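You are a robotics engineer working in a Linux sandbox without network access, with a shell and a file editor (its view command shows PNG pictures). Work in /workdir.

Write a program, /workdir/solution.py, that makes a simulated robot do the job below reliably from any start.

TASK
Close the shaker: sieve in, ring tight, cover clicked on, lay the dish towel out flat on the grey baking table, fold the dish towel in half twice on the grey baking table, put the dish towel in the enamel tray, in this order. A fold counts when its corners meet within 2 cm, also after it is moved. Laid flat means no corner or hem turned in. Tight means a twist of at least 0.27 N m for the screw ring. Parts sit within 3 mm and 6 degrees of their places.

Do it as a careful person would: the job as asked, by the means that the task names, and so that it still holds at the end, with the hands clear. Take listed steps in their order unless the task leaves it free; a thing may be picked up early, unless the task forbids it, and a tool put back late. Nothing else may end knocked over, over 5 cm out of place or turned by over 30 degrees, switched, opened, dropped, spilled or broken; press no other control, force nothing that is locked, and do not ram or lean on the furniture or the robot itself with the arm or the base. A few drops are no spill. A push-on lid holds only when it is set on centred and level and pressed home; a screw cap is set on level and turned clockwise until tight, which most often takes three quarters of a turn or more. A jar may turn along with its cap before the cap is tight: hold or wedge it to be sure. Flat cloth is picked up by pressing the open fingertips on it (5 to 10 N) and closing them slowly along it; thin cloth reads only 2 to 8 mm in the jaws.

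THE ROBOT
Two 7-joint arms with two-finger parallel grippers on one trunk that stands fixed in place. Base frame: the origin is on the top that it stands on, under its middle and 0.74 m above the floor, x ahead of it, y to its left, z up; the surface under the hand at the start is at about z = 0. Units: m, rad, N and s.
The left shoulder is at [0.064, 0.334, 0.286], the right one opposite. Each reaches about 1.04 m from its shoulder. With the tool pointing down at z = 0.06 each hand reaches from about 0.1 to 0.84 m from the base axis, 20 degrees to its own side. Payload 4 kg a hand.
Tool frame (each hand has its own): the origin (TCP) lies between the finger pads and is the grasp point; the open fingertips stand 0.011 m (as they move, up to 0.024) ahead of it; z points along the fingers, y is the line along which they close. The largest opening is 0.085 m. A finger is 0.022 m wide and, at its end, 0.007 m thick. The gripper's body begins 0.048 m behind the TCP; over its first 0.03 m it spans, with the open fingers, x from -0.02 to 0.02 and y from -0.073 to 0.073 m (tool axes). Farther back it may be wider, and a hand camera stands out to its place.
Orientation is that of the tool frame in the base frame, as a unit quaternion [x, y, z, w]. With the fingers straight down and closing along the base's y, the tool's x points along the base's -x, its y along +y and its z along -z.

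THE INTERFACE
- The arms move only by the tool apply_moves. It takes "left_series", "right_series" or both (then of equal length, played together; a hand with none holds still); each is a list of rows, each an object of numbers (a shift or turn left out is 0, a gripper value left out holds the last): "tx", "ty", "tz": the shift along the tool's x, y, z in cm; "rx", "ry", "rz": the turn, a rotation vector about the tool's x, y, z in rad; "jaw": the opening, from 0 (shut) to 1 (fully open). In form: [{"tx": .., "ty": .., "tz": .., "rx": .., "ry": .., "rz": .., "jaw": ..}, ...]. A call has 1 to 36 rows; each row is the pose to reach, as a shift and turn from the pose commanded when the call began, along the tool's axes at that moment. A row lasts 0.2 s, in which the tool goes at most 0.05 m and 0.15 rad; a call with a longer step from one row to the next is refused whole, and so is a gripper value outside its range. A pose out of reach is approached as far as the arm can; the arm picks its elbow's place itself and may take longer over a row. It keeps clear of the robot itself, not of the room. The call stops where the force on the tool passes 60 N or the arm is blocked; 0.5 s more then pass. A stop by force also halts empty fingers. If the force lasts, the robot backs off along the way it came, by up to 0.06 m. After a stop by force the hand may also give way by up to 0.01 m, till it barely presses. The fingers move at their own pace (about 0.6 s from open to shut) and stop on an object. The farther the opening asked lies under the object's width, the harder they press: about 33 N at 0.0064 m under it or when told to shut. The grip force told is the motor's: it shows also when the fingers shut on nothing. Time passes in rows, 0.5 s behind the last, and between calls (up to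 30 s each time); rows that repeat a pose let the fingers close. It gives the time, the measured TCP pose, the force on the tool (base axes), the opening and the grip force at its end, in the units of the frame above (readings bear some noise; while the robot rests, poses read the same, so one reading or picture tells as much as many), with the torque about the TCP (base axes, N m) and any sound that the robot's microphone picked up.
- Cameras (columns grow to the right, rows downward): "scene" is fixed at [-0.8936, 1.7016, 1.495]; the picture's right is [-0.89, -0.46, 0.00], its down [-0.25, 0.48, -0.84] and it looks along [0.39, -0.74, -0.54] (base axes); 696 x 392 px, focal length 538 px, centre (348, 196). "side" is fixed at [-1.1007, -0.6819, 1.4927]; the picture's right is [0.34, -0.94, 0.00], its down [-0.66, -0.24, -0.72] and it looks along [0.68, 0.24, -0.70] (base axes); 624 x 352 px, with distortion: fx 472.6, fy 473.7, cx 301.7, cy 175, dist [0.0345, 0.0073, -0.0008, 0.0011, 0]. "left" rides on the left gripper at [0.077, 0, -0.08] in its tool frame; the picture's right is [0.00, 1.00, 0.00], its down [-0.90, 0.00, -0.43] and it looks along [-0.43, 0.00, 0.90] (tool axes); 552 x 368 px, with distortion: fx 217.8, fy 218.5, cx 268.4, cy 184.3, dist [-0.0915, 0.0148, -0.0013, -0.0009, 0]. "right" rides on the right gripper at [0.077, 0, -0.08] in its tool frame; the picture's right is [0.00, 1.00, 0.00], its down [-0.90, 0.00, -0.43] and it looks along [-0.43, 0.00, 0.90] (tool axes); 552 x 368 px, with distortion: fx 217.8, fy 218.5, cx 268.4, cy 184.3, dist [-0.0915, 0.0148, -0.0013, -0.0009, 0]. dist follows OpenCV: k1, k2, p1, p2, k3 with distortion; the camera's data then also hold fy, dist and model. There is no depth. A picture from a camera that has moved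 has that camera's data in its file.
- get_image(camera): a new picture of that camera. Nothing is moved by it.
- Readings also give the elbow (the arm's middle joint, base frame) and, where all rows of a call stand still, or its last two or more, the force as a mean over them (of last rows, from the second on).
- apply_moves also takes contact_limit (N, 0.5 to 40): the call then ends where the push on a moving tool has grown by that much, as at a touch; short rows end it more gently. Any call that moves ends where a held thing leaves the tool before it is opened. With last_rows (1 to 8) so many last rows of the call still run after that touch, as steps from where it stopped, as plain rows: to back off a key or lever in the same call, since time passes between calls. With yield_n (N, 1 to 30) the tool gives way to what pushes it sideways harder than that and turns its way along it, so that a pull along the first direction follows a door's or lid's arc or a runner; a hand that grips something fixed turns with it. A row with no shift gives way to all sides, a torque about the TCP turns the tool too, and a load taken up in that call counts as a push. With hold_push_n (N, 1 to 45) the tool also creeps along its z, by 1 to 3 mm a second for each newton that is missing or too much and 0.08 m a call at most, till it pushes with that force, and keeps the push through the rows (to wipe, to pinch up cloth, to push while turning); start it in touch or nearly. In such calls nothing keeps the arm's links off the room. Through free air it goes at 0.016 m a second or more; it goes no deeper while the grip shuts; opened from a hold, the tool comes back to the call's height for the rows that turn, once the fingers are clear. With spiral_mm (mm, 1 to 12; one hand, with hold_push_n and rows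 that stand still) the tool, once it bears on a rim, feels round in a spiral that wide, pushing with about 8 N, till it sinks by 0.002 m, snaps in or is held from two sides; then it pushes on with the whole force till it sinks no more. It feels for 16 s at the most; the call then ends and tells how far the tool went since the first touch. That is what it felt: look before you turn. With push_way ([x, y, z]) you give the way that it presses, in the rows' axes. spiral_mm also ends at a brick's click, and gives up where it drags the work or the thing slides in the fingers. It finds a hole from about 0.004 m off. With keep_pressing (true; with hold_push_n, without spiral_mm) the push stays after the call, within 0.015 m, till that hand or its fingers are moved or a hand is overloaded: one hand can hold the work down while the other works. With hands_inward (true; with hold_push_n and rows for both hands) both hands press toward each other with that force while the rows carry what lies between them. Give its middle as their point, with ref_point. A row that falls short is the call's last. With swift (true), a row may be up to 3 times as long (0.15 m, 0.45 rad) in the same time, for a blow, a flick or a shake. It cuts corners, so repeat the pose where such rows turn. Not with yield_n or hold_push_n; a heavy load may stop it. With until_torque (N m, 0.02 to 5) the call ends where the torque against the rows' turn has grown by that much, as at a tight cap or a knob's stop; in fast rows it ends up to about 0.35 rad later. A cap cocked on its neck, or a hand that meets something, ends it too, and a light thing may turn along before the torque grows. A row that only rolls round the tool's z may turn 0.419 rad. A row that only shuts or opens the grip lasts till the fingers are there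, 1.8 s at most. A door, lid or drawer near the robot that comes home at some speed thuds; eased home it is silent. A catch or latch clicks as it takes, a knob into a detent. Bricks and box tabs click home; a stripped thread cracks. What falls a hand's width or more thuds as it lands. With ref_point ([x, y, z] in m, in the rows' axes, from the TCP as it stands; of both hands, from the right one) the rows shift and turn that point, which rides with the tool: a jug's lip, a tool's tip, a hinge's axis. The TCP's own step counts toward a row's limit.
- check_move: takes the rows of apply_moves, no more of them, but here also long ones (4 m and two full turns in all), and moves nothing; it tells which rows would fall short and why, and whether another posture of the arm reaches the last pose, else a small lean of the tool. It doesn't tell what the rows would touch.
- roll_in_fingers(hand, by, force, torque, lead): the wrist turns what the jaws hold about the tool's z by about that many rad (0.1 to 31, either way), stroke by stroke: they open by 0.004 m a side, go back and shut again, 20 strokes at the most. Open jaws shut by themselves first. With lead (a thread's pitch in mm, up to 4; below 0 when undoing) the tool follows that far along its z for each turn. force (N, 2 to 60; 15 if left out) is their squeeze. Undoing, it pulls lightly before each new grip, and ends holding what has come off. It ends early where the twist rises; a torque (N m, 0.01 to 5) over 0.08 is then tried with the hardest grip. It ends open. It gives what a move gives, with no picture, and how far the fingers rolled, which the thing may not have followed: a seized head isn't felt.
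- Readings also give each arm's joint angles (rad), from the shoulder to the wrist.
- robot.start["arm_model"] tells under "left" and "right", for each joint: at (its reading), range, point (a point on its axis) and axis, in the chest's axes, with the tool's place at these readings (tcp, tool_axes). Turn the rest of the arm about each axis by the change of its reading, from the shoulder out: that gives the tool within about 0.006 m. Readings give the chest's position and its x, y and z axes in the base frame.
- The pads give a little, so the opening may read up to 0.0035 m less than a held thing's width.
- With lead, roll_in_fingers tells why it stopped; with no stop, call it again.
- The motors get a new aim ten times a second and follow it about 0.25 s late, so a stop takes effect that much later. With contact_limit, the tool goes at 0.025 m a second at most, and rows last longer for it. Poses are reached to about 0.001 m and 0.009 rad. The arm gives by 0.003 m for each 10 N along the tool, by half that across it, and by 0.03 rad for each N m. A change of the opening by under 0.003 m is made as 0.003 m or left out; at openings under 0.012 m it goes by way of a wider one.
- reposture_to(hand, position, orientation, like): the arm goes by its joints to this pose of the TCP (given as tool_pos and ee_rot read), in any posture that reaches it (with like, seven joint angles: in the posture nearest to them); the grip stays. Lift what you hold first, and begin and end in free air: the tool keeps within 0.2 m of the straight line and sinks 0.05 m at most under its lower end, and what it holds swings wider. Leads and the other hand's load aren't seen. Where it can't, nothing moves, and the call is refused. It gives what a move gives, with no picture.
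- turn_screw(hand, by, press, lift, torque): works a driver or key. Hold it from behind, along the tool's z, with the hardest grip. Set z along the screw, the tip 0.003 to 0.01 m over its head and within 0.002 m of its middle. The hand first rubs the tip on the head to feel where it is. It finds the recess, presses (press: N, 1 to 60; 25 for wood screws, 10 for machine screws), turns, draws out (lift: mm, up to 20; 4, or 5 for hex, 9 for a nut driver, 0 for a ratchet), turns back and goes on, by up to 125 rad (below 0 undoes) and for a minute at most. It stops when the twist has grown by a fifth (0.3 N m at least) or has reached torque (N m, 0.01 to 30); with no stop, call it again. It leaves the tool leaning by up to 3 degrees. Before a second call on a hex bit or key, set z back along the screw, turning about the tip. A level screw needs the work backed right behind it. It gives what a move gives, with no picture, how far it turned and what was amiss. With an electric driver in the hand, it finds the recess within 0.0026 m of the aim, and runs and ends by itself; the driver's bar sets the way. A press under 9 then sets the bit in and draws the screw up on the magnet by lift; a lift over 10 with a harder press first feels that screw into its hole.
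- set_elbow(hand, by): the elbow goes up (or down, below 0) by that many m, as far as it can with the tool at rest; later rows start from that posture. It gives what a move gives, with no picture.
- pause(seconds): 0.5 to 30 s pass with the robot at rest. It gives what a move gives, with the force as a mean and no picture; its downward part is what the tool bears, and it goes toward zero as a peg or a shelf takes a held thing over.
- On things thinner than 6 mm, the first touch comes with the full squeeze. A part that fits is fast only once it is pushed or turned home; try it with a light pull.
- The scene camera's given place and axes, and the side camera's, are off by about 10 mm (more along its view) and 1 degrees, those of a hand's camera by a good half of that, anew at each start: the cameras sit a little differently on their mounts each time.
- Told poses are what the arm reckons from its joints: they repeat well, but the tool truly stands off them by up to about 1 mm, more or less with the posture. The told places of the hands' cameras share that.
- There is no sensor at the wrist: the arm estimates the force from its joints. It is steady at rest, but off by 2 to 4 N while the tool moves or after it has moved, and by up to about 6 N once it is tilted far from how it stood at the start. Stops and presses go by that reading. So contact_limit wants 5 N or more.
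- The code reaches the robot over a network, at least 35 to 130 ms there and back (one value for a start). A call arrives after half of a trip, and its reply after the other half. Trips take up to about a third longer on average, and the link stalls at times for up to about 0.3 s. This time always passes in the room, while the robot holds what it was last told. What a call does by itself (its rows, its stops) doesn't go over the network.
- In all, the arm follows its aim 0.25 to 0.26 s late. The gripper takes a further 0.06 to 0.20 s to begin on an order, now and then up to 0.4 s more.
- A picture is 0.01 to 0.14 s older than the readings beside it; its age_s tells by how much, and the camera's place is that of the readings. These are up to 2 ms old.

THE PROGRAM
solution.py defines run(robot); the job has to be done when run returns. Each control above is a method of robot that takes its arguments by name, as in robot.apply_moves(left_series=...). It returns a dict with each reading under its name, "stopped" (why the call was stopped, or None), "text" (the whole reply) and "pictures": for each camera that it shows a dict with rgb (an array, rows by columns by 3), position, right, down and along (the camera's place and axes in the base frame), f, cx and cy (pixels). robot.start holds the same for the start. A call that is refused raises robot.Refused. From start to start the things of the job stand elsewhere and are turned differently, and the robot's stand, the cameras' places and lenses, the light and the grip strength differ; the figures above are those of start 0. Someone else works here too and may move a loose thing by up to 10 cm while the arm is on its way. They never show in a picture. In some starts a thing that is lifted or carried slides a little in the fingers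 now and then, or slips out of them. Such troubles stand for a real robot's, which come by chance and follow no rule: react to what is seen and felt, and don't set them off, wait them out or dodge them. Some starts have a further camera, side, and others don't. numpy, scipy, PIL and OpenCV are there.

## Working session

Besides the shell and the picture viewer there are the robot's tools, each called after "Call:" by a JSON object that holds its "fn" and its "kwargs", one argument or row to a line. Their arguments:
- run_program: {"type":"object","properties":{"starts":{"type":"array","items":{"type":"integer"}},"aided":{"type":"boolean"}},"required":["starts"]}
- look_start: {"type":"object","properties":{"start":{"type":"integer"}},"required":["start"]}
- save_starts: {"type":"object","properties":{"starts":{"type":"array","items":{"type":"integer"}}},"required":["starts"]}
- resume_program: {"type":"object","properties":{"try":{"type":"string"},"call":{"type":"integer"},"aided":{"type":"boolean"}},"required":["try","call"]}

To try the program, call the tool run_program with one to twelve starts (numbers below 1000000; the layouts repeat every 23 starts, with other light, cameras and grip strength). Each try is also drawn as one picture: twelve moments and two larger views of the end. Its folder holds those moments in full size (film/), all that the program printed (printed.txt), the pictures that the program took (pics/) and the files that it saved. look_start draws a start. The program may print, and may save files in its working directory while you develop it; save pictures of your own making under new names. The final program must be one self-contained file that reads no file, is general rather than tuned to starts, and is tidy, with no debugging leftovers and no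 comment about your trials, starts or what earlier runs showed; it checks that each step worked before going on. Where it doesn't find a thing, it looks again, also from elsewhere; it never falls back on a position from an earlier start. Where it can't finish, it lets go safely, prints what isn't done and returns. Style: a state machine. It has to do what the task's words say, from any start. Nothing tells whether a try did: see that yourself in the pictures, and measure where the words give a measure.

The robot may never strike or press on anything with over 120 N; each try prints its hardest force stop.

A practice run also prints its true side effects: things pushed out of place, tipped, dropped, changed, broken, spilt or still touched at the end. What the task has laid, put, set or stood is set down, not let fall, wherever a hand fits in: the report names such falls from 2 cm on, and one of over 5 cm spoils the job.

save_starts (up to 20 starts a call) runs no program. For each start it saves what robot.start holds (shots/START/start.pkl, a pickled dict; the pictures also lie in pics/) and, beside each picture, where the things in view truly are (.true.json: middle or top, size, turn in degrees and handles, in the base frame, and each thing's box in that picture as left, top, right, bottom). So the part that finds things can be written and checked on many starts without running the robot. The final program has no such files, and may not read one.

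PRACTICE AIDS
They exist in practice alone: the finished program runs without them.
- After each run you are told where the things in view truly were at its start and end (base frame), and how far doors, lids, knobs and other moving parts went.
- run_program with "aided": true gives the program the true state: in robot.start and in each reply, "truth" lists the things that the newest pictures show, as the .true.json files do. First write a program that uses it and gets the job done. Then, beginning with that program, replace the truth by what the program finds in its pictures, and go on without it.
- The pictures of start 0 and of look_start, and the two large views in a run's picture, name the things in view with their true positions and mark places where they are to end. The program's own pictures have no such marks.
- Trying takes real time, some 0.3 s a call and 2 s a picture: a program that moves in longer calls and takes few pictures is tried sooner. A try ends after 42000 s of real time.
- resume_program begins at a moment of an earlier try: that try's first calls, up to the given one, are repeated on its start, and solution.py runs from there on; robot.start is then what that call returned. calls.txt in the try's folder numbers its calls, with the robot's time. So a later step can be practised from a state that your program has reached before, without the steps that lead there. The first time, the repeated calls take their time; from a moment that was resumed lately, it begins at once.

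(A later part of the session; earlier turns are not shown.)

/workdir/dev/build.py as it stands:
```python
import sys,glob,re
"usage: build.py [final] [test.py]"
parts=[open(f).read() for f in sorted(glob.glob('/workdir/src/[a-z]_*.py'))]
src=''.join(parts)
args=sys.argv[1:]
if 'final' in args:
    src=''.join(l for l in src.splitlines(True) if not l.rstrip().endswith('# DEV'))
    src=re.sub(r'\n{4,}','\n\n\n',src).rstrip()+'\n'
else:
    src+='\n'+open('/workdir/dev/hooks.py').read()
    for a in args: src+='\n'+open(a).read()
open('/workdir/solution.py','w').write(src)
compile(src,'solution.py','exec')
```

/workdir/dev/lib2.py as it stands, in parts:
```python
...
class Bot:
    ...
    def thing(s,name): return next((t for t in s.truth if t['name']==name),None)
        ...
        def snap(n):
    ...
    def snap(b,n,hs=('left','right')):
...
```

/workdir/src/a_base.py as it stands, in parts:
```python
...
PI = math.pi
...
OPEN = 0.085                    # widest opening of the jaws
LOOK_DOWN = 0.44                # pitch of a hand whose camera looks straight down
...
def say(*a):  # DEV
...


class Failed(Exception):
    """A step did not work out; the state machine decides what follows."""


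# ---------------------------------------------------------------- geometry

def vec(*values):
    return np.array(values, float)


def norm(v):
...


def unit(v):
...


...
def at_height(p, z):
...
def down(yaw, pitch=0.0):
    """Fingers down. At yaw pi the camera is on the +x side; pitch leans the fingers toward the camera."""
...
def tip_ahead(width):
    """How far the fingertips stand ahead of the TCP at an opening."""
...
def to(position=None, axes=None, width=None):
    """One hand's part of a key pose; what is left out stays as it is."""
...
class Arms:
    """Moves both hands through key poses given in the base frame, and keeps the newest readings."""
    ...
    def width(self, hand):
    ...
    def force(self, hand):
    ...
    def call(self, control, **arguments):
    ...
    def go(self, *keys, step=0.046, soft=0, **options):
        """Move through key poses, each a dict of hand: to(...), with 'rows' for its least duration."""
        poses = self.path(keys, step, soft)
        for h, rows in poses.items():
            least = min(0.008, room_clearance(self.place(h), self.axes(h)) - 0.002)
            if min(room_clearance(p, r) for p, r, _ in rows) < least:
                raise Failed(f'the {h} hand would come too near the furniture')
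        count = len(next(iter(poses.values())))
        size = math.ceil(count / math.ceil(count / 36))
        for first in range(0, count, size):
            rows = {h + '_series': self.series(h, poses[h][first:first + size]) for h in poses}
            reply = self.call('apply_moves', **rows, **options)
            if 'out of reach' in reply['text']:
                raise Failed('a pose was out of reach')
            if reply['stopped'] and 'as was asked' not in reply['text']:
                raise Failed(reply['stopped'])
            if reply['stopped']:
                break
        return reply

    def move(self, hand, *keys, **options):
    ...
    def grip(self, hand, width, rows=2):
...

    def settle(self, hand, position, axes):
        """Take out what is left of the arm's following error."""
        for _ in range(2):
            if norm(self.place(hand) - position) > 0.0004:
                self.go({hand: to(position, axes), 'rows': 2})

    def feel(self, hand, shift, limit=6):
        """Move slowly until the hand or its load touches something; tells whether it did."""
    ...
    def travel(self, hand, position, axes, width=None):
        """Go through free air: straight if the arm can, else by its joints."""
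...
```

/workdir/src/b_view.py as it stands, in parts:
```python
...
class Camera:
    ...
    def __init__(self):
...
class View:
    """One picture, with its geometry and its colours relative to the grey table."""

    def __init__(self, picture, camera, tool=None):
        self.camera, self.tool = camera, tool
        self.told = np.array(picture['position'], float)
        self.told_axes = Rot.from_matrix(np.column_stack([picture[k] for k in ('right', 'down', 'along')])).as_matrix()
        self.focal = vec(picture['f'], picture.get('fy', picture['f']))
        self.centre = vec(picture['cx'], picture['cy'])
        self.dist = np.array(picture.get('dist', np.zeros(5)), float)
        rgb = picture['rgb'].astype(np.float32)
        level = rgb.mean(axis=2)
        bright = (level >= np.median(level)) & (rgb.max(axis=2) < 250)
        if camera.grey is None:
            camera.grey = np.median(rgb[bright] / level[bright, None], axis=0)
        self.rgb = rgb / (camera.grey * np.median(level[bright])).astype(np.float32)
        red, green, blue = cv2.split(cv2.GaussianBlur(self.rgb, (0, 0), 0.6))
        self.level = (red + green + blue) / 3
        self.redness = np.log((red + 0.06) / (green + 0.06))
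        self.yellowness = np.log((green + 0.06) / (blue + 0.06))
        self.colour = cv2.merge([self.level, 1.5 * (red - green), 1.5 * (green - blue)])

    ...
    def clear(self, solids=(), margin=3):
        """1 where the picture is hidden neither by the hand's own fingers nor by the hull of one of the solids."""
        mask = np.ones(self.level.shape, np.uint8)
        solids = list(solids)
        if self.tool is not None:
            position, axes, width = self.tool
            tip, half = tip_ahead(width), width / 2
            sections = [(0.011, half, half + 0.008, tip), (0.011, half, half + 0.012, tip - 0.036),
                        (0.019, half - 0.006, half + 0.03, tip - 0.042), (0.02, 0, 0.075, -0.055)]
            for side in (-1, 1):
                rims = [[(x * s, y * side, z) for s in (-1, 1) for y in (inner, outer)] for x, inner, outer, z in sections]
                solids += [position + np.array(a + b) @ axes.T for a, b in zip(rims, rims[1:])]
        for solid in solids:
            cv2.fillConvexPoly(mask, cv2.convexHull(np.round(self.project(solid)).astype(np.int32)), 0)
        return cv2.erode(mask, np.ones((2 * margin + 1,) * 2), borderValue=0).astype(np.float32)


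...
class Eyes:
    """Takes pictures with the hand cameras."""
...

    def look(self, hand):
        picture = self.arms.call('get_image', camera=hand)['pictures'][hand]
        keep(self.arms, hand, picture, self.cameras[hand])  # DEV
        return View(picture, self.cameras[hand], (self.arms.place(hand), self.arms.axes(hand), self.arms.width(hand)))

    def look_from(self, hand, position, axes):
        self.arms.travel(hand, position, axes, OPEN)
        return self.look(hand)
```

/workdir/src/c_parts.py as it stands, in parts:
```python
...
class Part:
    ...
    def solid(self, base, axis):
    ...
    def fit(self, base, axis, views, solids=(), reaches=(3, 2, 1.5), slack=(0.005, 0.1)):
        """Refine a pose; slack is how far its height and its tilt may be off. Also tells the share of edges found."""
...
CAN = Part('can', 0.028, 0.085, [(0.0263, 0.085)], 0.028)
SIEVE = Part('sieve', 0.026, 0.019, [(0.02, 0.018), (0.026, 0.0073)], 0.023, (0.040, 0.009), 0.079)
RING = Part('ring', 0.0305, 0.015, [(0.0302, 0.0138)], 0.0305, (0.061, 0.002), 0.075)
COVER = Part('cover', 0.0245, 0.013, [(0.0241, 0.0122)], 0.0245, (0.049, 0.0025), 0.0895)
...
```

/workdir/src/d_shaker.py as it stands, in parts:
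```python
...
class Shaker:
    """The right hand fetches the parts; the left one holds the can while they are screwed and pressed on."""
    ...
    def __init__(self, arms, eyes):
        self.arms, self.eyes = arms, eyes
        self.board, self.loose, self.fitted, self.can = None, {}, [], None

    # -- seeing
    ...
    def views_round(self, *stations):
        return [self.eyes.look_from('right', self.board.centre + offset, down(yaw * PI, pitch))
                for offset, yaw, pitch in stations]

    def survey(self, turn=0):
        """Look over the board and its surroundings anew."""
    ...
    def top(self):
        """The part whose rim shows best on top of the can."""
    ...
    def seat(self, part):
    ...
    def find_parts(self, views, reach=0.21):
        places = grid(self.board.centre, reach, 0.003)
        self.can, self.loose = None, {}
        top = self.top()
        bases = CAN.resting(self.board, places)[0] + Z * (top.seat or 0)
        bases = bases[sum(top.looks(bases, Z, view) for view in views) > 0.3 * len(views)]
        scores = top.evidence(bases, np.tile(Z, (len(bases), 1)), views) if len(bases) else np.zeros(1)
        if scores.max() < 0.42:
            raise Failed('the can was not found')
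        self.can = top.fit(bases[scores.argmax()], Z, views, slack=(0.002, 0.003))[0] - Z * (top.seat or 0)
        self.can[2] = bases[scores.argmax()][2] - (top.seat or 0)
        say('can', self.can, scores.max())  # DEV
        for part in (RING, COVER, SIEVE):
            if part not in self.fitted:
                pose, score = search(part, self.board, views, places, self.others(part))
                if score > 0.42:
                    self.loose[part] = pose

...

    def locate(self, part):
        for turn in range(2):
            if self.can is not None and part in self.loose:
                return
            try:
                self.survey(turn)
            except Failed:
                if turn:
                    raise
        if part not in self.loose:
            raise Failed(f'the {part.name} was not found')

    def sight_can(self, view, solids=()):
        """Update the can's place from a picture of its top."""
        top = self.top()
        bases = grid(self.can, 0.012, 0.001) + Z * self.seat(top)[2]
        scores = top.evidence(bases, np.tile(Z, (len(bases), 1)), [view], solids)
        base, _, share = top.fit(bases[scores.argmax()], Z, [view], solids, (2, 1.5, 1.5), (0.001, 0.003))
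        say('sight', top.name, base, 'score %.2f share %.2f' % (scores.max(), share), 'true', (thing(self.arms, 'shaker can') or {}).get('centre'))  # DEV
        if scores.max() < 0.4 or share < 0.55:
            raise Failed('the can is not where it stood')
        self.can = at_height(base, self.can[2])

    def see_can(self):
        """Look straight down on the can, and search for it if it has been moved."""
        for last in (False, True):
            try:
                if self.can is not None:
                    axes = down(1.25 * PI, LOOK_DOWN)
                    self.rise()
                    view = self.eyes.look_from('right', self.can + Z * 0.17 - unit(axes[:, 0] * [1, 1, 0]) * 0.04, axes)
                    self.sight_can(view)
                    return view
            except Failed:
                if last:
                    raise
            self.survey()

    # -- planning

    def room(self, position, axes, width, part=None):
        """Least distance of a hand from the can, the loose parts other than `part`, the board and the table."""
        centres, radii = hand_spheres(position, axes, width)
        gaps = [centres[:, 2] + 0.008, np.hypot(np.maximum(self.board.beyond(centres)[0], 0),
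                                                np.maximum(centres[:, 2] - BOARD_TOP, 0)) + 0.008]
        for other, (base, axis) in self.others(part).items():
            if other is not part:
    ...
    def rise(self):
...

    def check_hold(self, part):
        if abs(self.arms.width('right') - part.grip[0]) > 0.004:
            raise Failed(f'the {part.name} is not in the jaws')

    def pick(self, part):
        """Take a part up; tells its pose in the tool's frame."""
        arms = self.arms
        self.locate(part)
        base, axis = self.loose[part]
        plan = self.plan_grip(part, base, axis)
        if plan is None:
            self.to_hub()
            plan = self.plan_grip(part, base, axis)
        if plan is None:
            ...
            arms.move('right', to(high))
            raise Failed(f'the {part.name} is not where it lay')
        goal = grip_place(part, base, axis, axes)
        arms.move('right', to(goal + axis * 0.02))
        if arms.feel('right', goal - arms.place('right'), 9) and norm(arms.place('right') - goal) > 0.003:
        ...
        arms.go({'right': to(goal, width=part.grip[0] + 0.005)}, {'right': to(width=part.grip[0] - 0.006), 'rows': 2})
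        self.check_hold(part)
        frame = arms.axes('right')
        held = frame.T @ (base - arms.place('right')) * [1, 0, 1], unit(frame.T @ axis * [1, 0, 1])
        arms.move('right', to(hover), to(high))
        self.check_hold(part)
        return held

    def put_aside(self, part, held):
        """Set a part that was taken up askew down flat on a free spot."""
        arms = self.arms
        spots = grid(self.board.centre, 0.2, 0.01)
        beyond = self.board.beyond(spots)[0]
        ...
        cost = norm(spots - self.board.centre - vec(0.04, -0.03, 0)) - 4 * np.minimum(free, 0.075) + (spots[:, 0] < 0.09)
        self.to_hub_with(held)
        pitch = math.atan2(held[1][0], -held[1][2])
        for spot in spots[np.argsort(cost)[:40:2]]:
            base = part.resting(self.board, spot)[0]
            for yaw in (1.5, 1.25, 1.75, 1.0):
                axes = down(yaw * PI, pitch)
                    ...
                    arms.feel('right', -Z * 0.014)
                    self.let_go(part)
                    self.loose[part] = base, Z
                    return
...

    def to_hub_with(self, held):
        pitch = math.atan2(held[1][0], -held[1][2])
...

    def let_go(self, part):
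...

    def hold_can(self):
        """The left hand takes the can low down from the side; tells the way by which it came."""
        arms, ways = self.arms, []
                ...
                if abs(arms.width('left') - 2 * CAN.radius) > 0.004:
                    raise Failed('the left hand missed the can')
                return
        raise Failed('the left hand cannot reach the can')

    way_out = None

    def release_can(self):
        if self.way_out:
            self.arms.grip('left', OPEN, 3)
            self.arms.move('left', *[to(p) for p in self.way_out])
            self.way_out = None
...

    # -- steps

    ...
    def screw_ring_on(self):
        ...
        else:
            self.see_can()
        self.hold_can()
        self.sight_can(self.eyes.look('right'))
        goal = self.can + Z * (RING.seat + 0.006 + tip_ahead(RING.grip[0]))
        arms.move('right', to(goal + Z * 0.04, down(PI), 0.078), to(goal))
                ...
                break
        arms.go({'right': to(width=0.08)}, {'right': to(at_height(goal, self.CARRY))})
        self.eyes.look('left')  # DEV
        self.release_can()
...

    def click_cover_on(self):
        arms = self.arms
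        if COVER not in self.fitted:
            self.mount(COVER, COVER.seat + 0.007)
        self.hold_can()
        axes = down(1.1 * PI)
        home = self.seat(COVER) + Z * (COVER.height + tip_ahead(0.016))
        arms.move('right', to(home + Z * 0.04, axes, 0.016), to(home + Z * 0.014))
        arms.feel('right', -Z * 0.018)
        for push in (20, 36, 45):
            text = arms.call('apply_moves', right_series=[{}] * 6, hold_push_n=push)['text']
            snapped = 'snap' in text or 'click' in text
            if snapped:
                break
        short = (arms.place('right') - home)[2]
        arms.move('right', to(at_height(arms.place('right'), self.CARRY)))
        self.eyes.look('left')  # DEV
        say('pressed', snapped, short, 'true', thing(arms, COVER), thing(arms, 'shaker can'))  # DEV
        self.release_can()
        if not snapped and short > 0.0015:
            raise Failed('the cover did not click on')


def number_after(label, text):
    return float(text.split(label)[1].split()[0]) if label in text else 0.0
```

```bash
cd /workdir; python3 - <<'EOF'
import re
def sub(f,a,b,n=1):
    s=open(f).read(); assert s.count(a)>=1,(f,a); 
    if n==1: assert s.count(a)==1,(f,a,s.count(a))
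    open(f,'w').write(s.replace(a,b))
A,B,C,D=['src/'+x for x in('a_base.py','b_view.py','c_parts.py','d_shaker.py')]
sub(A,'''    """A step did not work out; the state machine decides what follows."""
''','''    """A step did not work out; the state machine decides what follows."""


class Parted(Failed):
    """A move ended because something that the fingers touched has left them."""
''')
sub(A,'''                raise Failed(reply['stopped'])
''','''                raise (Parted if 'left the tool' in reply['text'] else Failed)(reply['stopped'])
''')
sub(A,'''    def settle(self, hand, position, axes):
        """Take out what is left of the arm's following error."""
        for _ in range(2):
            if norm(self.place(hand) - position) > 0.0004:
                self.go({hand: to(position, axes), 'rows': 2})
''','''    def leave(self, key, **options):
        """Move to one key pose with fingers that are not meant to keep what they touch."""
        for _ in range(3):
            try:
                return self.go(key, **options)
            except Parted:
                pass
        return self.go(key, **options)

    def settle(self, hand, position, axes):
        """Take out what is left of the arm's following error."""
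        if norm((self.place(hand) - position)[:2]) > 0.0005:
            self.go({hand: to(position, axes), 'rows': 2})
''')
sub(B,'''    def __init__(self, picture, camera, tool=None):
        self.camera, self.tool = camera, tool
''','''    def __init__(self, picture, camera, tool=None, load=None):
        self.camera, self.tool, self.load = camera, tool, load
''')
sub(B,'''        """1 where the picture is hidden neither by the hand's own fingers nor by the hull of one of the solids."""''',
'''        """1 where the picture is hidden neither by the hand's fingers and load nor by the hull of one of the solids."""''')
sub(B,'''            for side in (-1, 1):
                rims =''','''            solids += [] if self.load is None else [position + self.load @ axes.T]
            for side in (-1, 1):
                rims =''')
sub(B,'''    def look(self, hand):
        picture''','''    def look(self, hand, load=None):
        """A new view; load is the outline of what the hand holds, as points in the tool's frame."""
        picture''')
sub(B,'''        return View(picture, self.cameras[hand], (self.arms.place(hand), self.arms.axes(hand), self.arms.width(hand)))

    def look_from(self, hand, position, axes):
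        self.arms.travel(hand, position, axes, OPEN)
        return self.look(hand)
''','''        return View(picture, self.cameras[hand], (self.arms.place(hand), self.arms.axes(hand), self.arms.width(hand)), load)

    def look_from(self, hand, position, axes, load=None):
        self.arms.travel(hand, position, axes, OPEN if load is None else None)
        return self.look(hand, load)
''')
sub(C,"(0.040, 0.009), 0.079)","(0.040, 0.0102), 0.079)")
sub(D,'''        self.board, self.loose, self.fitted, self.can = None, {}, [], None
''','''        self.board, self.can = None, None
        self.loose, self.fitted = {}, []    # poses of the parts that lie about; the parts on the can
        self.carried = None                 # the part in the right hand and its pose in the tool's frame
        self.way_out = None                 # how the left hand gets away from the can that it holds
''')
sub(D,'''    way_out = None

''','')
sub(D,'''        return [self.eyes.look_from('right', self.board.centre + offset, down(yaw * PI, pitch))
''','''        load = self.carried and self.carried[0].solid(*self.carried[1])
        return [self.eyes.look_from('right', self.board.centre + offset, down(yaw * PI, pitch), load)
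''')
sub(D,'''            if part not in self.fitted:
                pose, score''','''            if part not in self.fitted and not (self.carried and part is self.carried[0]):
                pose, score''')
sub(D,'''    def locate(self, part):
        for turn in range(2):
            if self.can is not None and part in self.loose:
                return
            try:
                self.survey(turn)
            except Failed:
                if turn:
                    raise
        if part not in self.loose:
            raise Failed(f'the {part.name} was not found')
''','''    def locate(self, part):
        """Make sure that the places of the can and of this part are known."""
        for turn in range(3):
            if self.can is not None and (part is CAN or part in self.loose):
                return
            if turn < 2:
                self.survey(turn)
        raise Failed(f'the {(CAN if self.can is None else part).name} was not found')
''')
sub(D,'''        if scores.max() < 0.42:
            raise Failed('the can was not found')
''','''        if scores.max() < 0.42:
            return
''')
sub(D,'''        if scores.max() < 0.4 or share < 0.55:
            raise Failed('the can is not where it stood')
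        self.can = at_height(base, self.can[2])
''','''        self.can = at_height(base, self.can[2]) if scores.max() > 0.4 and share > 0.55 else None
        return self.can is not None
''')
sub(D,'''        """Update the can's place from a picture of its top."""''','''        """Update the can's place from a picture of its top; tells whether it is still there."""''')
s=open(D).read()
i=s.index('    def see_can(self):'); j=s.index('    # -- planning')
s=s[:i]+'''    def look_down_on_can(self):
        axes = down(1.25 * PI, LOOK_DOWN)
        self.rise()
        return self.eyes.look_from('right', self.can + Z * 0.165 - unit(axes[:, 0] * [1, 1, 0]) * 0.04, axes)

    def see_can(self):
        """Look straight down on the can, and search for it if it has been moved."""
        for _ in range(3):
            self.locate(CAN)
            if self.sight_can(self.look_down_on_can()):
                return
        raise Failed('the can cannot be made out')

'''+s[j:]
i=s.index('    def check_hold(self, part):'); j=s.index('    def pick(self, part):')
s=s[:i]+'''    def check_hold(self):
        part = self.carried[0]
        if not part.grip[0] - 0.005 < self.arms.width('right') < 2 * part.radius + 0.003:
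            self.carried = None
            raise Failed(f'the {part.name} is not in the jaws')

'''+s[j:]
s=s.replace("self.check_hold(part)","self.check_hold()")
s=s.replace('''        """Take a part up; tells its pose in the tool's frame."""''','''        """Take a part up from where it lies."""''')
s=s.replace('''        self.check_hold()
        frame = arms.axes('right')
        held = frame.T @ (base - arms.place('right')) * [1, 0, 1], unit(frame.T @ axis * [1, 0, 1])
        arms.move('right', to(hover), to(high))
        self.check_hold()
        return held
''','''        frame = arms.axes('right')
        self.carried = part, (frame.T @ (base - arms.place('right')) * [1, 0, 1], unit(frame.T @ axis * [1, 0, 1]))
        self.check_hold()
        arms.move('right', to(hover), to(high))
        self.check_hold()
''')
s=s.replace('''    def put_aside(self, part, held):
        """Set a part that was taken up askew down flat on a free spot."""
        arms = self.arms
''','''    def put_aside(self):
        """Set the carried part down flat on a free spot."""
        arms, (part, held) = self.arms, self.carried
        self.locate(CAN)
''')
s=s.replace('''        self.to_hub_with(held)
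        pitch = math.atan2(held[1][0], -held[1][2])
''','''        pitch = math.atan2(held[1][0], -held[1][2])
        self.rise()
        arms.move('right', to(self.board.centre + vec(0.05, -0.04, self.CARRY), down(1.45 * PI, pitch)))
''')
i=s.index('    def to_hub_with(self, held):'); j=s.index('    def hold_can(self):')
s=s[:i]+'''    def let_go(self):
        self.arms.leave({'right': to(width=self.arms.width('right') + 0.014), 'rows': 3})
        self.carried = None
        self.arms.leave({'right': to(at_height(self.arms.place('right'), self.CARRY))})

    def fetch(self, part):
        """Take a part up in the usual grip, in which the camera looks down its axis."""
        for _ in range(3):
            self.locate(part)
            level = self.loose[part][1][2] > 0.998
            self.pick(part)
            axis = self.carried[1][1]
            if level and abs(math.atan2(axis[0], -axis[2]) - LOOK_DOWN) < 0.05 and abs(self.arms.width('right') - part.grip[0]) < 0.003:
                return
            self.put_aside()
        raise Failed(f'the {part.name} could not be gripped squarely')

    def set_on(self, lands):
        """Set the carried part on the can, where its underside should come to rest `lands` above the can's."""
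        arms = self.arms
        for yaw in (1.25, 1.5, 1.1, 1.35):
            self.locate(CAN)
            part, (offset, axis) = self.carried
            axes = down(yaw * PI, LOOK_DOWN)
            stand = self.can + Z * 0.112 - unit(axes[:, 0] * [1, 1, 0]) * 0.062 - axes @ offset
            arms.move('right', to(at_height(arms.place('right'), self.CARRY)), to(at_height(stand, self.CARRY), axes), to(stand), to())
            self.check_hold()
            view, place, frame = self.eyes.look('right'), arms.place('right'), arms.axes('right')
            base, seen, share = part.fit(place + frame @ offset, frame @ axis, [view], (), (6, 3, 2, 1.5), (0.002, 0.02))
            say('held', part.name, frame.T @ (base - place), 'was', offset, frame.T @ seen, share)  # DEV
            if share > 0.5:
                offset = frame.T @ (base - place)
                self.carried = part, (offset, axis)
            if not self.sight_can(view, [part.solid(base, seen)]):
                continue
            goal = self.can + Z * lands - axes @ offset
            above = at_height(goal, self.can[2] + 0.104 - (axes @ offset)[2] - (0.012 if part is SIEVE else 0))
            arms.move('right', to(at_height(goal, stand[2])), to(above))
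            arms.settle('right', above, axes)
            touched = arms.feel('right', goal - arms.place('right') - Z * 0.009)
            short = (arms.place('right') - goal)[2]
            say('set', part.name, touched, 'short', short, 'off', (arms.place('right') - goal)[:2], 'true', thing(arms, part), thing(arms, 'shaker can'))  # DEV
            if touched and short < 0.003:
                self.let_go()
                return
        raise Failed(f'the {part.name} does not go on')

    def mount(self, part, lands):
        """Fetch a part, set it on the can and see that it sits there."""
        self.fetch(part)
        self.set_on(lands)
        self.fitted.append(part)
        base, _, share = part.fit(self.can + Z * lands, Z, [self.look_down_on_can()], (), (4, 2, 1.5), (0.005, 0.003))
        say('sits', part.name, base - self.can - Z * lands, share, 'true', thing(self.arms, part), thing(self.arms, 'shaker can'))  # DEV
        if share < 0.55 or norm((base - self.can)[:2]) > 0.004:
            try:
                self.see_can()
            except Failed:
                self.fitted.remove(part)
                raise Failed(f'the {part.name} does not sit on the can') from None

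'''+s[j:]
s=s.replace('''                    self.let_go(part)
''','''                    self.let_go()
''')
s=s.replace('''        """The left hand takes the can low down from the side; tells the way by which it came."""''','''        """The left hand takes the can low down from the side."""''')
s=s.replace('''            self.arms.grip('left', OPEN, 3)
''','''            self.arms.leave({'left': to(width=OPEN), 'rows': 3})
''')
s=s.replace('''        self.hold_can()
        self.sight_can(self.eyes.look('right'))
''','''        self.hold_can()
''')
s=s.replace('''                    raise Failed('the left hand missed the can')
                return
''','''                    raise Failed('the left hand missed the can')
                if not self.sight_can(self.eyes.look('right')):
                    raise Failed('the can is not in sight')
                return
''')
s=s.replace('''        arms.go({'right': to(width=0.08)}, {'right': to(at_height(goal, self.CARRY))})
''','''        arms.leave({'right': to(width=0.08)})
        arms.leave({'right': to(at_height(goal, self.CARRY))})
''')
i=s.index('    def click_cover_on(self):'); j=s.index('def number_after')
s=s[:i]+'''    def click_cover_on(self):
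        arms = self.arms
        if COVER not in self.fitted:
            self.mount(COVER, COVER.seat + 0.007)
        else:
            self.see_can()
        self.hold_can()
        axes = down(1.1 * PI)
        home = self.seat(COVER) + Z * (COVER.height + tip_ahead(0.016))
        arms.move('right', to(home + Z * 0.04, axes, 0.016), to(home + Z * 0.014))
        arms.feel('right', -Z * 0.018)
        snapped = self.press_home()
        short = (arms.place('right') - home)[2]
        arms.leave({'right': to(at_height(home, self.CARRY))})
        self.eyes.look('left')  # DEV
        say('pressed', snapped, short, 'true', thing(arms, COVER), thing(arms, 'shaker can'))  # DEV
        self.release_can()
        if not snapped and short > 0.001:
            raise Failed('the cover did not click on')

    def press_home(self):
        """Press harder and harder, up to 55 N; tells whether the cover was heard to snap."""
        for push in (20, 36, 45, 50, 55):
            if push <= 45:
                reply = self.arms.call('apply_moves', right_series=[{}] * 6, hold_push_n=push)
            else:
                further = np.clip(0.03 * (push - self.arms.force('right')[2]), 0, 0.2)
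                reply = self.arms.call('apply_moves', right_series=[{'tz': float(further)}] * 3)
            if any(word in reply['text'] for word in ('snap', 'click')):
                return True
        return False

    def recover(self):
        """After a failure: nothing in the hands, both clear of the can, and nothing taken for known."""
        if self.board is None:
            return
        if self.carried and self.arms.width('right') < self.carried[0].grip[0] - 0.005:
            self.carried = None
        self.arms.leave({'right': to(at_height(self.arms.place('right'), max(self.CARRY, self.arms.place('right')[2])))})
        self.release_can()
        self.can = None
        if self.carried:
            self.put_aside()
            self.can = None


'''+s[j:]
open(D,'w').write(s)
EOF
cat > dev/t.py <<'EOF'
def run(robot):
    import traceback
    arms=Arms(robot); s=Shaker(arms,Eyes(arms))
    for step in (s.prepare, s.put_sieve_in, s.screw_ring_on, s.click_cover_on):
        for k in range(3):
            try:
                step(); break
            except Failed as e:
                print('FAILED',e); say(traceback.format_exc()); s.recover()
        else: return
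    print('done')
EOF
python3 dev/build.py dev/t.py; cat dev/lib2.py
```

```text
import math, time, pickle, os
import numpy as np, cv2
from scipy.spatial.transform import Rotation as Rot
from scipy.optimize import least_squares
PI=math.pi
DOWN = np.diag([-1.0, 1.0, -1.0])
def rz(a): return Rot.from_rotvec([0,0,a]).as_matrix()
def ry(a): return Rot.from_rotvec([0,a,0]).as_matrix()
def rx(a): return Rot.from_rotvec([a,0,0]).as_matrix()
def down(yaw=0.0, pitch=0.0): return rz(yaw) @ DOWN @ ry(pitch)
def unit(v): v=np.array(v,float); return v/np.linalg.norm(v)
CAM_T=np.array([0.077,0,-0.08]); CAM_PITCH=0.4455
SH={'left':np.array([0.06,0.33]),'right':np.array([0.06,-0.33])}
SG={'left':1,'right':-1}; OTHER={'left':'right','right':'left'}
def inward(h,pitch=PI/2,turn=0):
    "fingers toward the other arm, camera beneath; turn>0 points them toward +x"
    return down(PI+SG[h]*(PI/2+turn),-pitch)
def clearance(p,R):
    pts=[(p-R[:,2]*0.31,0.055),(p-R[:,2]*0.2,0.05),(p-R[:,2]*0.1,0.045),(p+R@[0.077,0,-0.08],0.025),(p+R@[0.06,0,-0.17],0.04),(p+R@[0,0.045,-0.06],0.015),(p+R@[0,-0.045,-0.06],0.015)]
    return min(min(np.hypot(max(0,0.405-c[0]),max(0,0.745-c[2])),0.73-c[0],c[2],c[1]+0.925)-r for c,r in pts)
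def natyaw(h,p,yaw,bias=0):
    az=math.atan2(p[1]-SH[h][1],p[0]-SH[h][0])+PI+bias
    return az+((yaw-az+PI/2)%PI-PI/2)
class Kin:
    def __init__(s, start, h):
        m=start['arm_model'][h]; c=np.array(start['chest position'])
        s.at=np.array(m['at']); s.rng=np.array(m['range']); s.pt=np.array(m['point'])+c
        s.ax=np.array(m['axis']); s.ax/=np.linalg.norm(s.ax,axis=1)[:,None]
        s.tcp=np.array(m['tcp'])+c; s.R=Rot.from_matrix(np.array(m['tool_axes']).T).as_matrix()
    def fk(s,q):
        R=np.eye(3); t=np.zeros(3); pts=[]
        Rs=Rot.from_rotvec(s.ax*(np.array(q)-s.at)[:,None]).as_matrix()
        for i in range(7):
            pts.append(R@s.pt[i]+t)
            t=t+R@(s.pt[i]-Rs[i]@s.pt[i]); R=R@Rs[i]
        return R@s.tcp+t, R@s.R, np.array(pts)
    def ik(s,p,R,seeds=3):
        best=None; rng=np.random.default_rng(0)
        az=math.atan2(p[1]-s.pt[0][1],p[0]-s.pt[0][0])
        for k in range(seeds):
            q0=np.array([az*s.ax[0][2],0.5,0,1.6,0,1.0,[0,2,-2][k%3]])
            lo,hi=s.rng[:,0]+0.05,s.rng[:,1]-0.05; lo[5]=0.05
            q0=np.clip(q0,lo+.01,hi-.01)
            def f(q):
                a,A,_=s.fk(q)
                return np.r_[(a-p)*10,Rot.from_matrix(A.T@R).as_rotvec()*3,q*[0,0.002,0.02,0,0.004,0,0.002]]
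            r=least_squares(f,q0,bounds=(lo,hi))
            if best is None or r.cost<best.cost: best=r
        return best.x,np.linalg.norm(best.fun[:6])/10
def tip_ahead(w): return 0.011+0.013*(1-(w/0.085)**2)
def A(p=None,R=None,jaw=None): return (None if p is None else np.array(p,float),R,jaw)
class Bot:
    def __init__(s, robot):
        s.r = robot; s.last = robot.start; s.n=0
        st=robot.start if 'arm_model' in robot.start else pickle.load(open('/workdir/shots/0/start.pkl','rb'))
        s.kin={h:Kin(st,h) for h in('left','right')}
        s.truth=robot.start.get('truth'); s.f=open('log.txt','a',buffering=1)
    def say(s,*a): print(*a,file=s.f)
    def thing(s,name): return next((t for t in s.truth if t['name']==name),None)
    def corners(s): return np.array(s.thing('dish towel')['own_corners'])
    def pose(s, h): return np.array(s.last[h+'_tool_pos']), Rot.from_quat(s.last[h+'_ee_rot']).as_matrix()
    def take(s, res):
        s.n+=1
        if 'left_tool_pos' in res: s.last = res
        if res.get('truth'): s.truth=res['truth']
        return res
    def log(s,tag,res,hs,t):
        s.say(s.n,tag,'t=%.1f(%d)'%(res['time'],time.time()-t),*['%s %s F%s w%.4f g%.0f'%(h[0],np.round(s.pose(h)[0],3).tolist(), res[h+'_force'], res[h+'_gripper_width'],res[h+'_gripper_force']) for h in hs])
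        for l in res['text'].split('\n'):
            if not l.startswith(('time:','left_','right_','chest','left joints','right joints','stops so')): s.say('    |',l)
    def raw(s,**k):
        t=time.time(); res=s.take(s.r.apply_moves(**k)); s.log('raw',res,[h for h in('left','right') if h+'_series' in k],t); return res
    def go(s,*keys,step=0.046,turn=0.135,soft=0,**opts):
        hs=sorted({h for k in keys for h in k if h in SG})
        cur={h:s.pose(h) for h in hs}; rows={h:[] for h in hs}
        for ki,k in enumerate(keys):
            seg={}; n=k.get('rows',1)
            for h in hs:
                p,R=cur[h]; q,Q,j=k.get(h,(None,None,None))
                q=p if q is None else q; Q=R if Q is None else Q
                rv=Rot.from_matrix(R.T@Q).as_rotvec(); seg[h]=(p,R,q,rv,j); cur[h]=(q,Q)
                n=max(n,math.ceil(max(np.linalg.norm(q-p)/k.get('step',step),np.linalg.norm(rv)/turn)))
            w=[1.0]*n
            if not soft and n>=3 and ki==len(keys)-1: w=w[:-1]+[0.7,0.3]
            if not soft and n>=3 and ki==0: w=[0.3,0.7]+w[1:]
            for u in np.cumsum(w)/sum(w):
                for h in hs:
                    p,R,q,rv,j=seg[h]; rows[h].append((p+(q-p)*u,R@Rot.from_rotvec(rv*u).as_matrix(),j))
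        for h in hs if soft else []:
            p0,R0=s.pose(h); L=[(p0,R0,rows[h][0][2])]*(soft-1)+rows[h]+[rows[h][-1]]*(soft-1)
            rows[h]=[(np.mean([x[0] for x in L[i:i+soft]],0),Rot.from_matrix([x[1] for x in L[i:i+soft]]).mean().as_matrix(),L[i][2]) for i in range(len(L)-soft+1)]
        for h in hs:
            for p,R,j in rows[h]:
                if clearance(p,R)<0.01: raise RuntimeError('clearance %s %s %.3f'%(h,p,clearance(p,R)))
        n=len(rows[hs[0]]); size=math.ceil(n/math.ceil(n/36))
        for k in range(0,n,size):
            args={}
            for h in hs:
                p0,R0=s.pose(h); out=[]
                for p,R,j in rows[h][k:k+size]:
                    d=dict(zip(('tx','ty','tz','rx','ry','rz'),map(float,np.r_[R0.T@(p-p0)*100,Rot.from_matrix(R0.T@R).as_rotvec()])))
                    if j is not None: d['jaw']=float(j)
                    out.append(d)
                args[h+'_series']=out
            t=time.time(); res=s.take(s.r.apply_moves(**args,**opts)); s.log('go',res,hs,t)
            if res['stopped'] and 'contact_limit' not in opts or 'out of reach' in res['text']:
                s.say(res['left_joint angles'],res['right_joint angles']); s.pic('scene','err'); raise RuntimeError('stopped')
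        return res
    def jump(s,h,p,R):
        q,e=s.kin[h].ik(np.array(p,float),R); t=time.time()
        res=s.take(s.r.reposture_to(hand=h,position=[float(v) for v in p],orientation=Rot.from_matrix(R).as_quat().tolist(),like=q.tolist()))
        s.log('jump',res,[h],t); s.say('    q',np.round(q,2),round(e,4),res[h+'_joint angles'])
        return res
    def pic(s, cam, name=''):
        res=s.take(s.r.get_image(camera=cam)); name='p%03d%s%s'%(s.n,cam[0],name)
        d=dict(res['pictures'][cam])
        d['last']={k:v for k,v in s.last.items() if k not in('pictures',)}; d['truth']=res.get('truth')
        pickle.dump(d,open(name+'.pkl','wb')); cv2.imwrite(name+'.png',d['rgb'][:,:,::-1])
        tw=s.thing('dish towel') if s.truth else None
        s.say(s.n,'pic',name,tw and {k:v for k,v in tw.items() if k not in('name','box','corners','centre')})
        return d
    def pinch(b,w=0.04,push=7,n=2,bias=0,via=True,**spots):
        S={h:(np.array(v[0])[:2],down(natyaw(h,v[0],v[1],bias*SG[h]))) for h,v in spots.items()}
        b.go({h:A([*xy,0.09],R,w/0.085) for h,(xy,R) in S.items()},{h:A([*xy,tip_ahead(w)+0.005],R) for h,(xy,R) in S.items()})
        b.raw(**{h+'_series':[{}]*2+[{'jaw':w/0.085*(1-i/n)} for i in range(1,n+1)] for h in S},hold_push_n=push)
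    def fold(b,spots,d,D,w=0.04,inset=0.006,tilt=0.6,apex=0.12,reach=0.026,tag='',pics=True,bias=0.8):
        "spots: hem points; d: way of the fold; D: hem to hem"
        d=np.array([d[0],d[1],0.]); Z=np.array([0,0,1.]); ax=np.cross(Z,d)
        P={h:np.array([v[0],v[1],0.]) for h,v in spots.items()}
        R={h:down(natyaw(h,P[h]+d*D/2,math.atan2(d[1],d[0])+PI/2,SG[h]*bias)) for h in P}
        T=lambda a:Rot.from_rotvec(ax*a).as_matrix()
        def snap(n):
            if pics:
                for h in P: b.pic(h,tag+n)
        b.go({h:A(P[h]+d*inset+Z*0.08,R[h],w/0.085) for h in P},{h:A(P[h]+d*inset+Z*(tip_ahead(w)+0.004)) for h in P})
        b.raw(**{h+'_series':[{}]*2+[{'jaw':0.2},{'jaw':0}] for h in P},hold_push_n=7); snap('shut')
        def tip(h,s,z,a): return A(P[h]+d*s+Z*z-T(a)@R[h][:,2]*0.024,T(a)@R[h],0)
        b.go({h:tip(h,inset+0.03,0.04,0) for h in P},{h:tip(h,D/2,apex,tilt/2) for h in P}); snap('apex')
        b.go({h:tip(h,D-reach-0.04,0.05,tilt) for h in P},{h:tip(h,D-reach,0.014,tilt) for h in P}); snap('end')
        b.go({h:A(jaw=0.25) for h in P},{h:A() for h in P}); snap('open')
        b.go({h:A(b.pose(h)[0]+d*0.03+Z*0.015) for h in P},{h:A(b.pose(h)[0]+d*0.04+Z*0.08) for h in P}); snap('free')
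    def snap(b,n,hs=('left','right')):
        for h in hs: b.pic(h,n)
    def gaps(b,tag):
        c=b.corners(); b.say('GAPS',tag,{f'{i}{j}':np.round((c[i]-c[j])[:2]*1000).astype(int).tolist() for i,j in((0,1),(3,2),(0,3),(1,2),(0,2),(1,3))})
    def grip2(b,G,R,w,push=9,z=0.003,via=None):
        "G: where the lowest corner of each pad is to touch"
        Z=np.array([0,0,1.]); P={}
        for h in G:
            x=R[h][:,0]; low=-np.sign(x[2])*x*0.011*min(1,abs(x[2])/0.1)
            P[h]=G[h]+Z*z-R[h][:,2]*tip_ahead(w)-low
        b.go(*([via] if via else []),{h:A(P[h]+Z*0.05,R[h],w/0.085) for h in G},{h:A(P[h]) for h in G})
        js=list(np.arange(w/0.085-0.12,0.1,-0.12))+[0]
        b.raw(**{h+'_series':[{}]*3+[{'jaw':float(j)} for j in js] for h in G},hold_push_n=push)
        S={h:b.pose(h) for h in G}; mid=sum(p for p,_ in S.values())/2
        return lambda x,y,z,a=0,k=1:{h:A(np.array([x,y,z])+rz(a)@(S[h][0]-mid)*k,rz(a)@S[h][1],0) for h in G},mid
```

```bash
cd /workdir; ls runs; for r in 007 009 017 019 021; do d=$(ls -d runs/${r}_* | head -1); echo "== $d"; ls $d | grep -v pkl | head -12 | tr '\n' ' '; done; sed -n '/^def run/,$p' runs/019_start0/solution.py | head -90
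```

```text
003_start0
004_start0
005_start0
005_start10
005_start2
005_start7
006_start0
006_start2
007_start0
007_start2
008_start0
009_start0
010_start0
011_start0
012_start0
013_start0
014_start0
015_start0
016_start0
017_start0
018_start0
019_start0
020_start0
021_start0
022_start0
023_start0
024_start0
025_start0
026_start0
027_start0
028_start11
028_start13
028_start16
028_start20
028_start21
028_start4
028_start8
028_start9
029_start16
029_start8
030_start8
== runs/007_start0
calls.txt film film.png log.txt p003rheap.png p007lfar.png p009lside.png p011lnear.png p013lgot.png p015rfar.png p017rside.png p019rnear.png == runs/009_start0
calls.txt film film.png log.txt p001s.png p004llaid.png p005rlaid.png p007lopen.png p008ropen.png p010lfree.png p011rfree.png p013rtop.png == runs/017_start0
calls.txt film film.png log.txt p001s.png p003rtray.png p005rrim.png p007rgrip.png p009rmoved.png p012ldown.png p013rdown.png p015lshut.png == runs/019_start0
calls.txt film film.png log.txt p001s.png p004lshut1.png p005rshut1.png p007lapex1.png p008rapex1.png p010lend1.png p011rend1.png p014ltop1.png == runs/021_start0
calls.txt film film.png log.txt p002lopen.png p003ropen.png p005lshut2.png p006rshut2.png p008lapex2.png p009rapex2.png p011lend2.png p012rend2.png def run(robot):
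    b=Bot(robot); b.pic('scene'); c=b.corners(); c[:,2]=0; Z=np.array([0,0,1.])
    c[3]=c[0]+c[2]-c[1]
    l,r=(c[1]+c[2])/2,(c[0]+c[3])/2; u=unit(l-r); a=math.atan2(u[1],u[0]); v=np.cross(u,Z)
    R={'left':down(a+PI,-0.2),'right':down(a,-0.2)}
    at,m=b.grip2({'left':l-u*0.010-v*0.002,'right':r+u*0.010-v*0.002},R,0.045,7); b.snap('shut1')
    t=PI/2-a; k=0.995
    b.go(at(m[0],m[1],0.205,0,k),at(0.30,0,0.205,t,k),soft=4); b.snap('apex1')
    b.go(*[at(x,0,z,t,k) for x,z in((0.375,0.165),(0.44,0.12),(0.52,0.06),(0.555,0.036))],soft=3); b.snap('end1')
    b.go({h:A(jaw=0.35) for h in SG},{h:A() for h in SG})
    b.go({h:A(b.pose(h)[0]+[0.015,0,0.05]) for h in SG},{h:A([0.5,SG[h]*0.2,0.15],inward(h,0),1) for h in SG}); b.snap('top1'); b.gaps('fold1')
    c=b.corners(); c[:,2]=0
    l,r=c[1],c[0]; v=unit(l-r); u=np.cross(v,Z); a=math.atan2(u[1],u[0]); hem=(l+r)/2-v*0.004
    inner=max((c[0]+c[1])@u/2,c[2]@u)-hem@u
    R={'left':down(a+PI,-0.15),'right':down(a+PI,0.4)}
    at,m=b.grip2({'left':hem+u*0.148,'right':hem+u*(inner+0.012)},R,0.065,9,z=0.006,via={'left':A([0.54,0.12,0.13],R['left']),'right':A([0.41,-0.12,0.13],R['right'])}); b.snap('shut2')
    t=PI/2-a; k=1
    b.go(at(m[0],m[1],0.275),at(0.645,0,0.275,t),soft=4); b.snap('apex2')
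    b.go(*[at(x,0,z,t) for x,z in((0.57,0.23),(0.50,0.18),(0.41,0.095),(0.36,0.055),(0.335,0.038))],soft=3); b.snap('end2')
    b.go({h:A(jaw=0.35) for h in SG},{h:A() for h in SG})
    b.go({h:A(b.pose(h)[0]+[-0.012,0,0.05]) for h in SG},{'left':A([0.42,0.2,0.18],inward('left',0.3),1),'right':A([0.42,-0.06,0.18],down(1.5*PI,0.3),1)}); b.snap('top2'); b.gaps('fold2')
```

```bash
cd /workdir; cat dev/mont.py | head -20; grep GAPS runs/01[5-9]_start0/log.txt runs/02[0-2]_start0/log.txt | cut -c1-220; ls runs/019_start0/*.png runs/021_start0/*.png | tr '\n' ' '; python3 dev/mont.py v/m.png 3 0.9 runs/019_start0/p00[4-8]*.png runs/019_start0/p01[0145]*.png
```

```text
import sys,cv2,numpy as np,os
def mont(files,out,cols=2,scale=1.0,crop=None):
    ims=[]
    for f in files:
        im=cv2.imread(f) if isinstance(f,str) else f
        if crop: im=im[crop[1]:crop[3],crop[0]:crop[2]]
        im=cv2.resize(im,None,fx=scale,fy=scale,interpolation=cv2.INTER_CUBIC if scale>1 else cv2.INTER_AREA)
        if isinstance(f,str): cv2.putText(im,os.path.basename(os.path.dirname(f))[-12:]+'/'+os.path.basename(f)[:-4],(4,14),0,0.45,(0,255,255),1)
        ims.append(im)
    H=max(i.shape[0] for i in ims);W=max(i.shape[1] for i in ims)
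    rows=(len(ims)+cols-1)//cols
    o=np.zeros((H*rows,W*cols,3),np.uint8)
    for k,i in enumerate(ims):
        o[(k//cols)*H:(k//cols)*H+i.shape[0],(k%cols)*W:(k%cols)*W+i.shape[1]]=i
    cv2.imwrite(out,o)
if __name__=='__main__':
    mont(sys.argv[4:],sys.argv[1],int(sys.argv[2]),float(sys.argv[3]))
runs/018_start0/log.txt:GAPS fold1 {'01': [31, 32], '32': [5, 21], '03': [-6, 338], '12': [-32, 327], '02': [-1, 359], '13': [-37, 306]}
runs/018_start0/log.txt:GAPS fold2 {'01': [2, 3], '32': [46, -1], '03': [-50, 27], '12': [-6, 23], '02': [-4, 26], '13': [-52, 24]}
runs/019_start0/log.txt:GAPS fold1 {'01': [-3, -496], '32': [-13, -486], '03': [3, -20], '12': [-7, -10], '02': [-10, -506], '13': [6, 476]}
runs/019_start0/log.txt:GAPS fold2 {'01': [6, 3], '32': [-16, -2], '03': [47, 29], '12': [25, 24], '02': [31, 27], '13': [41, 26]}
runs/020_start0/log.txt:GAPS fold2 {'01': [72, -28], '32': [-11, 6], '03': [69, 101], '12': [-14, 135], '02': [58, 107], '13': [-3, 129]}
runs/021_start0/log.txt:GAPS fold2 {'01': [-4, -3], '32': [-15, 8], '03': [32, 3], '12': [21, 14], '02': [17, 11], '13': [36, 6]}
runs/019_start0/film.png runs/019_start0/p001s.png runs/019_start0/p004lshut1.png runs/019_start0/p005rshut1.png runs/019_start0/p007lapex1.png runs/019_start0/p008rapex1.png runs/019_start0/p010lend1.png runs/019_start0/p011rend1.png runs/019_start0/p014ltop1.png runs/019_start0/p015rtop1.png runs/019_start0/p018lshut2.png runs/019_start0/p019rshut2.png runs/019_start0/p021lapex2.png runs/019_start0/p022rapex2.png runs/019_start0/p024lend2.png runs/019_start0/p025rend2.png runs/019_start0/p028ltop2.png runs/019_start0/p029rtop2.png runs/021_start0/film.png runs/021_start0/p002lopen.png runs/021_start0/p003ropen.png runs/021_start0/p005lshut2.png runs/021_start0/p006rshut2.png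 runs/021_start0/p008lapex2.png runs/021_start0/p009rapex2.png runs/021_start0/p011lend2.png runs/021_start0/p012rend2.png runs/021_start0/p015ltop2.png runs/021_start0/p016rtop2.png 
```

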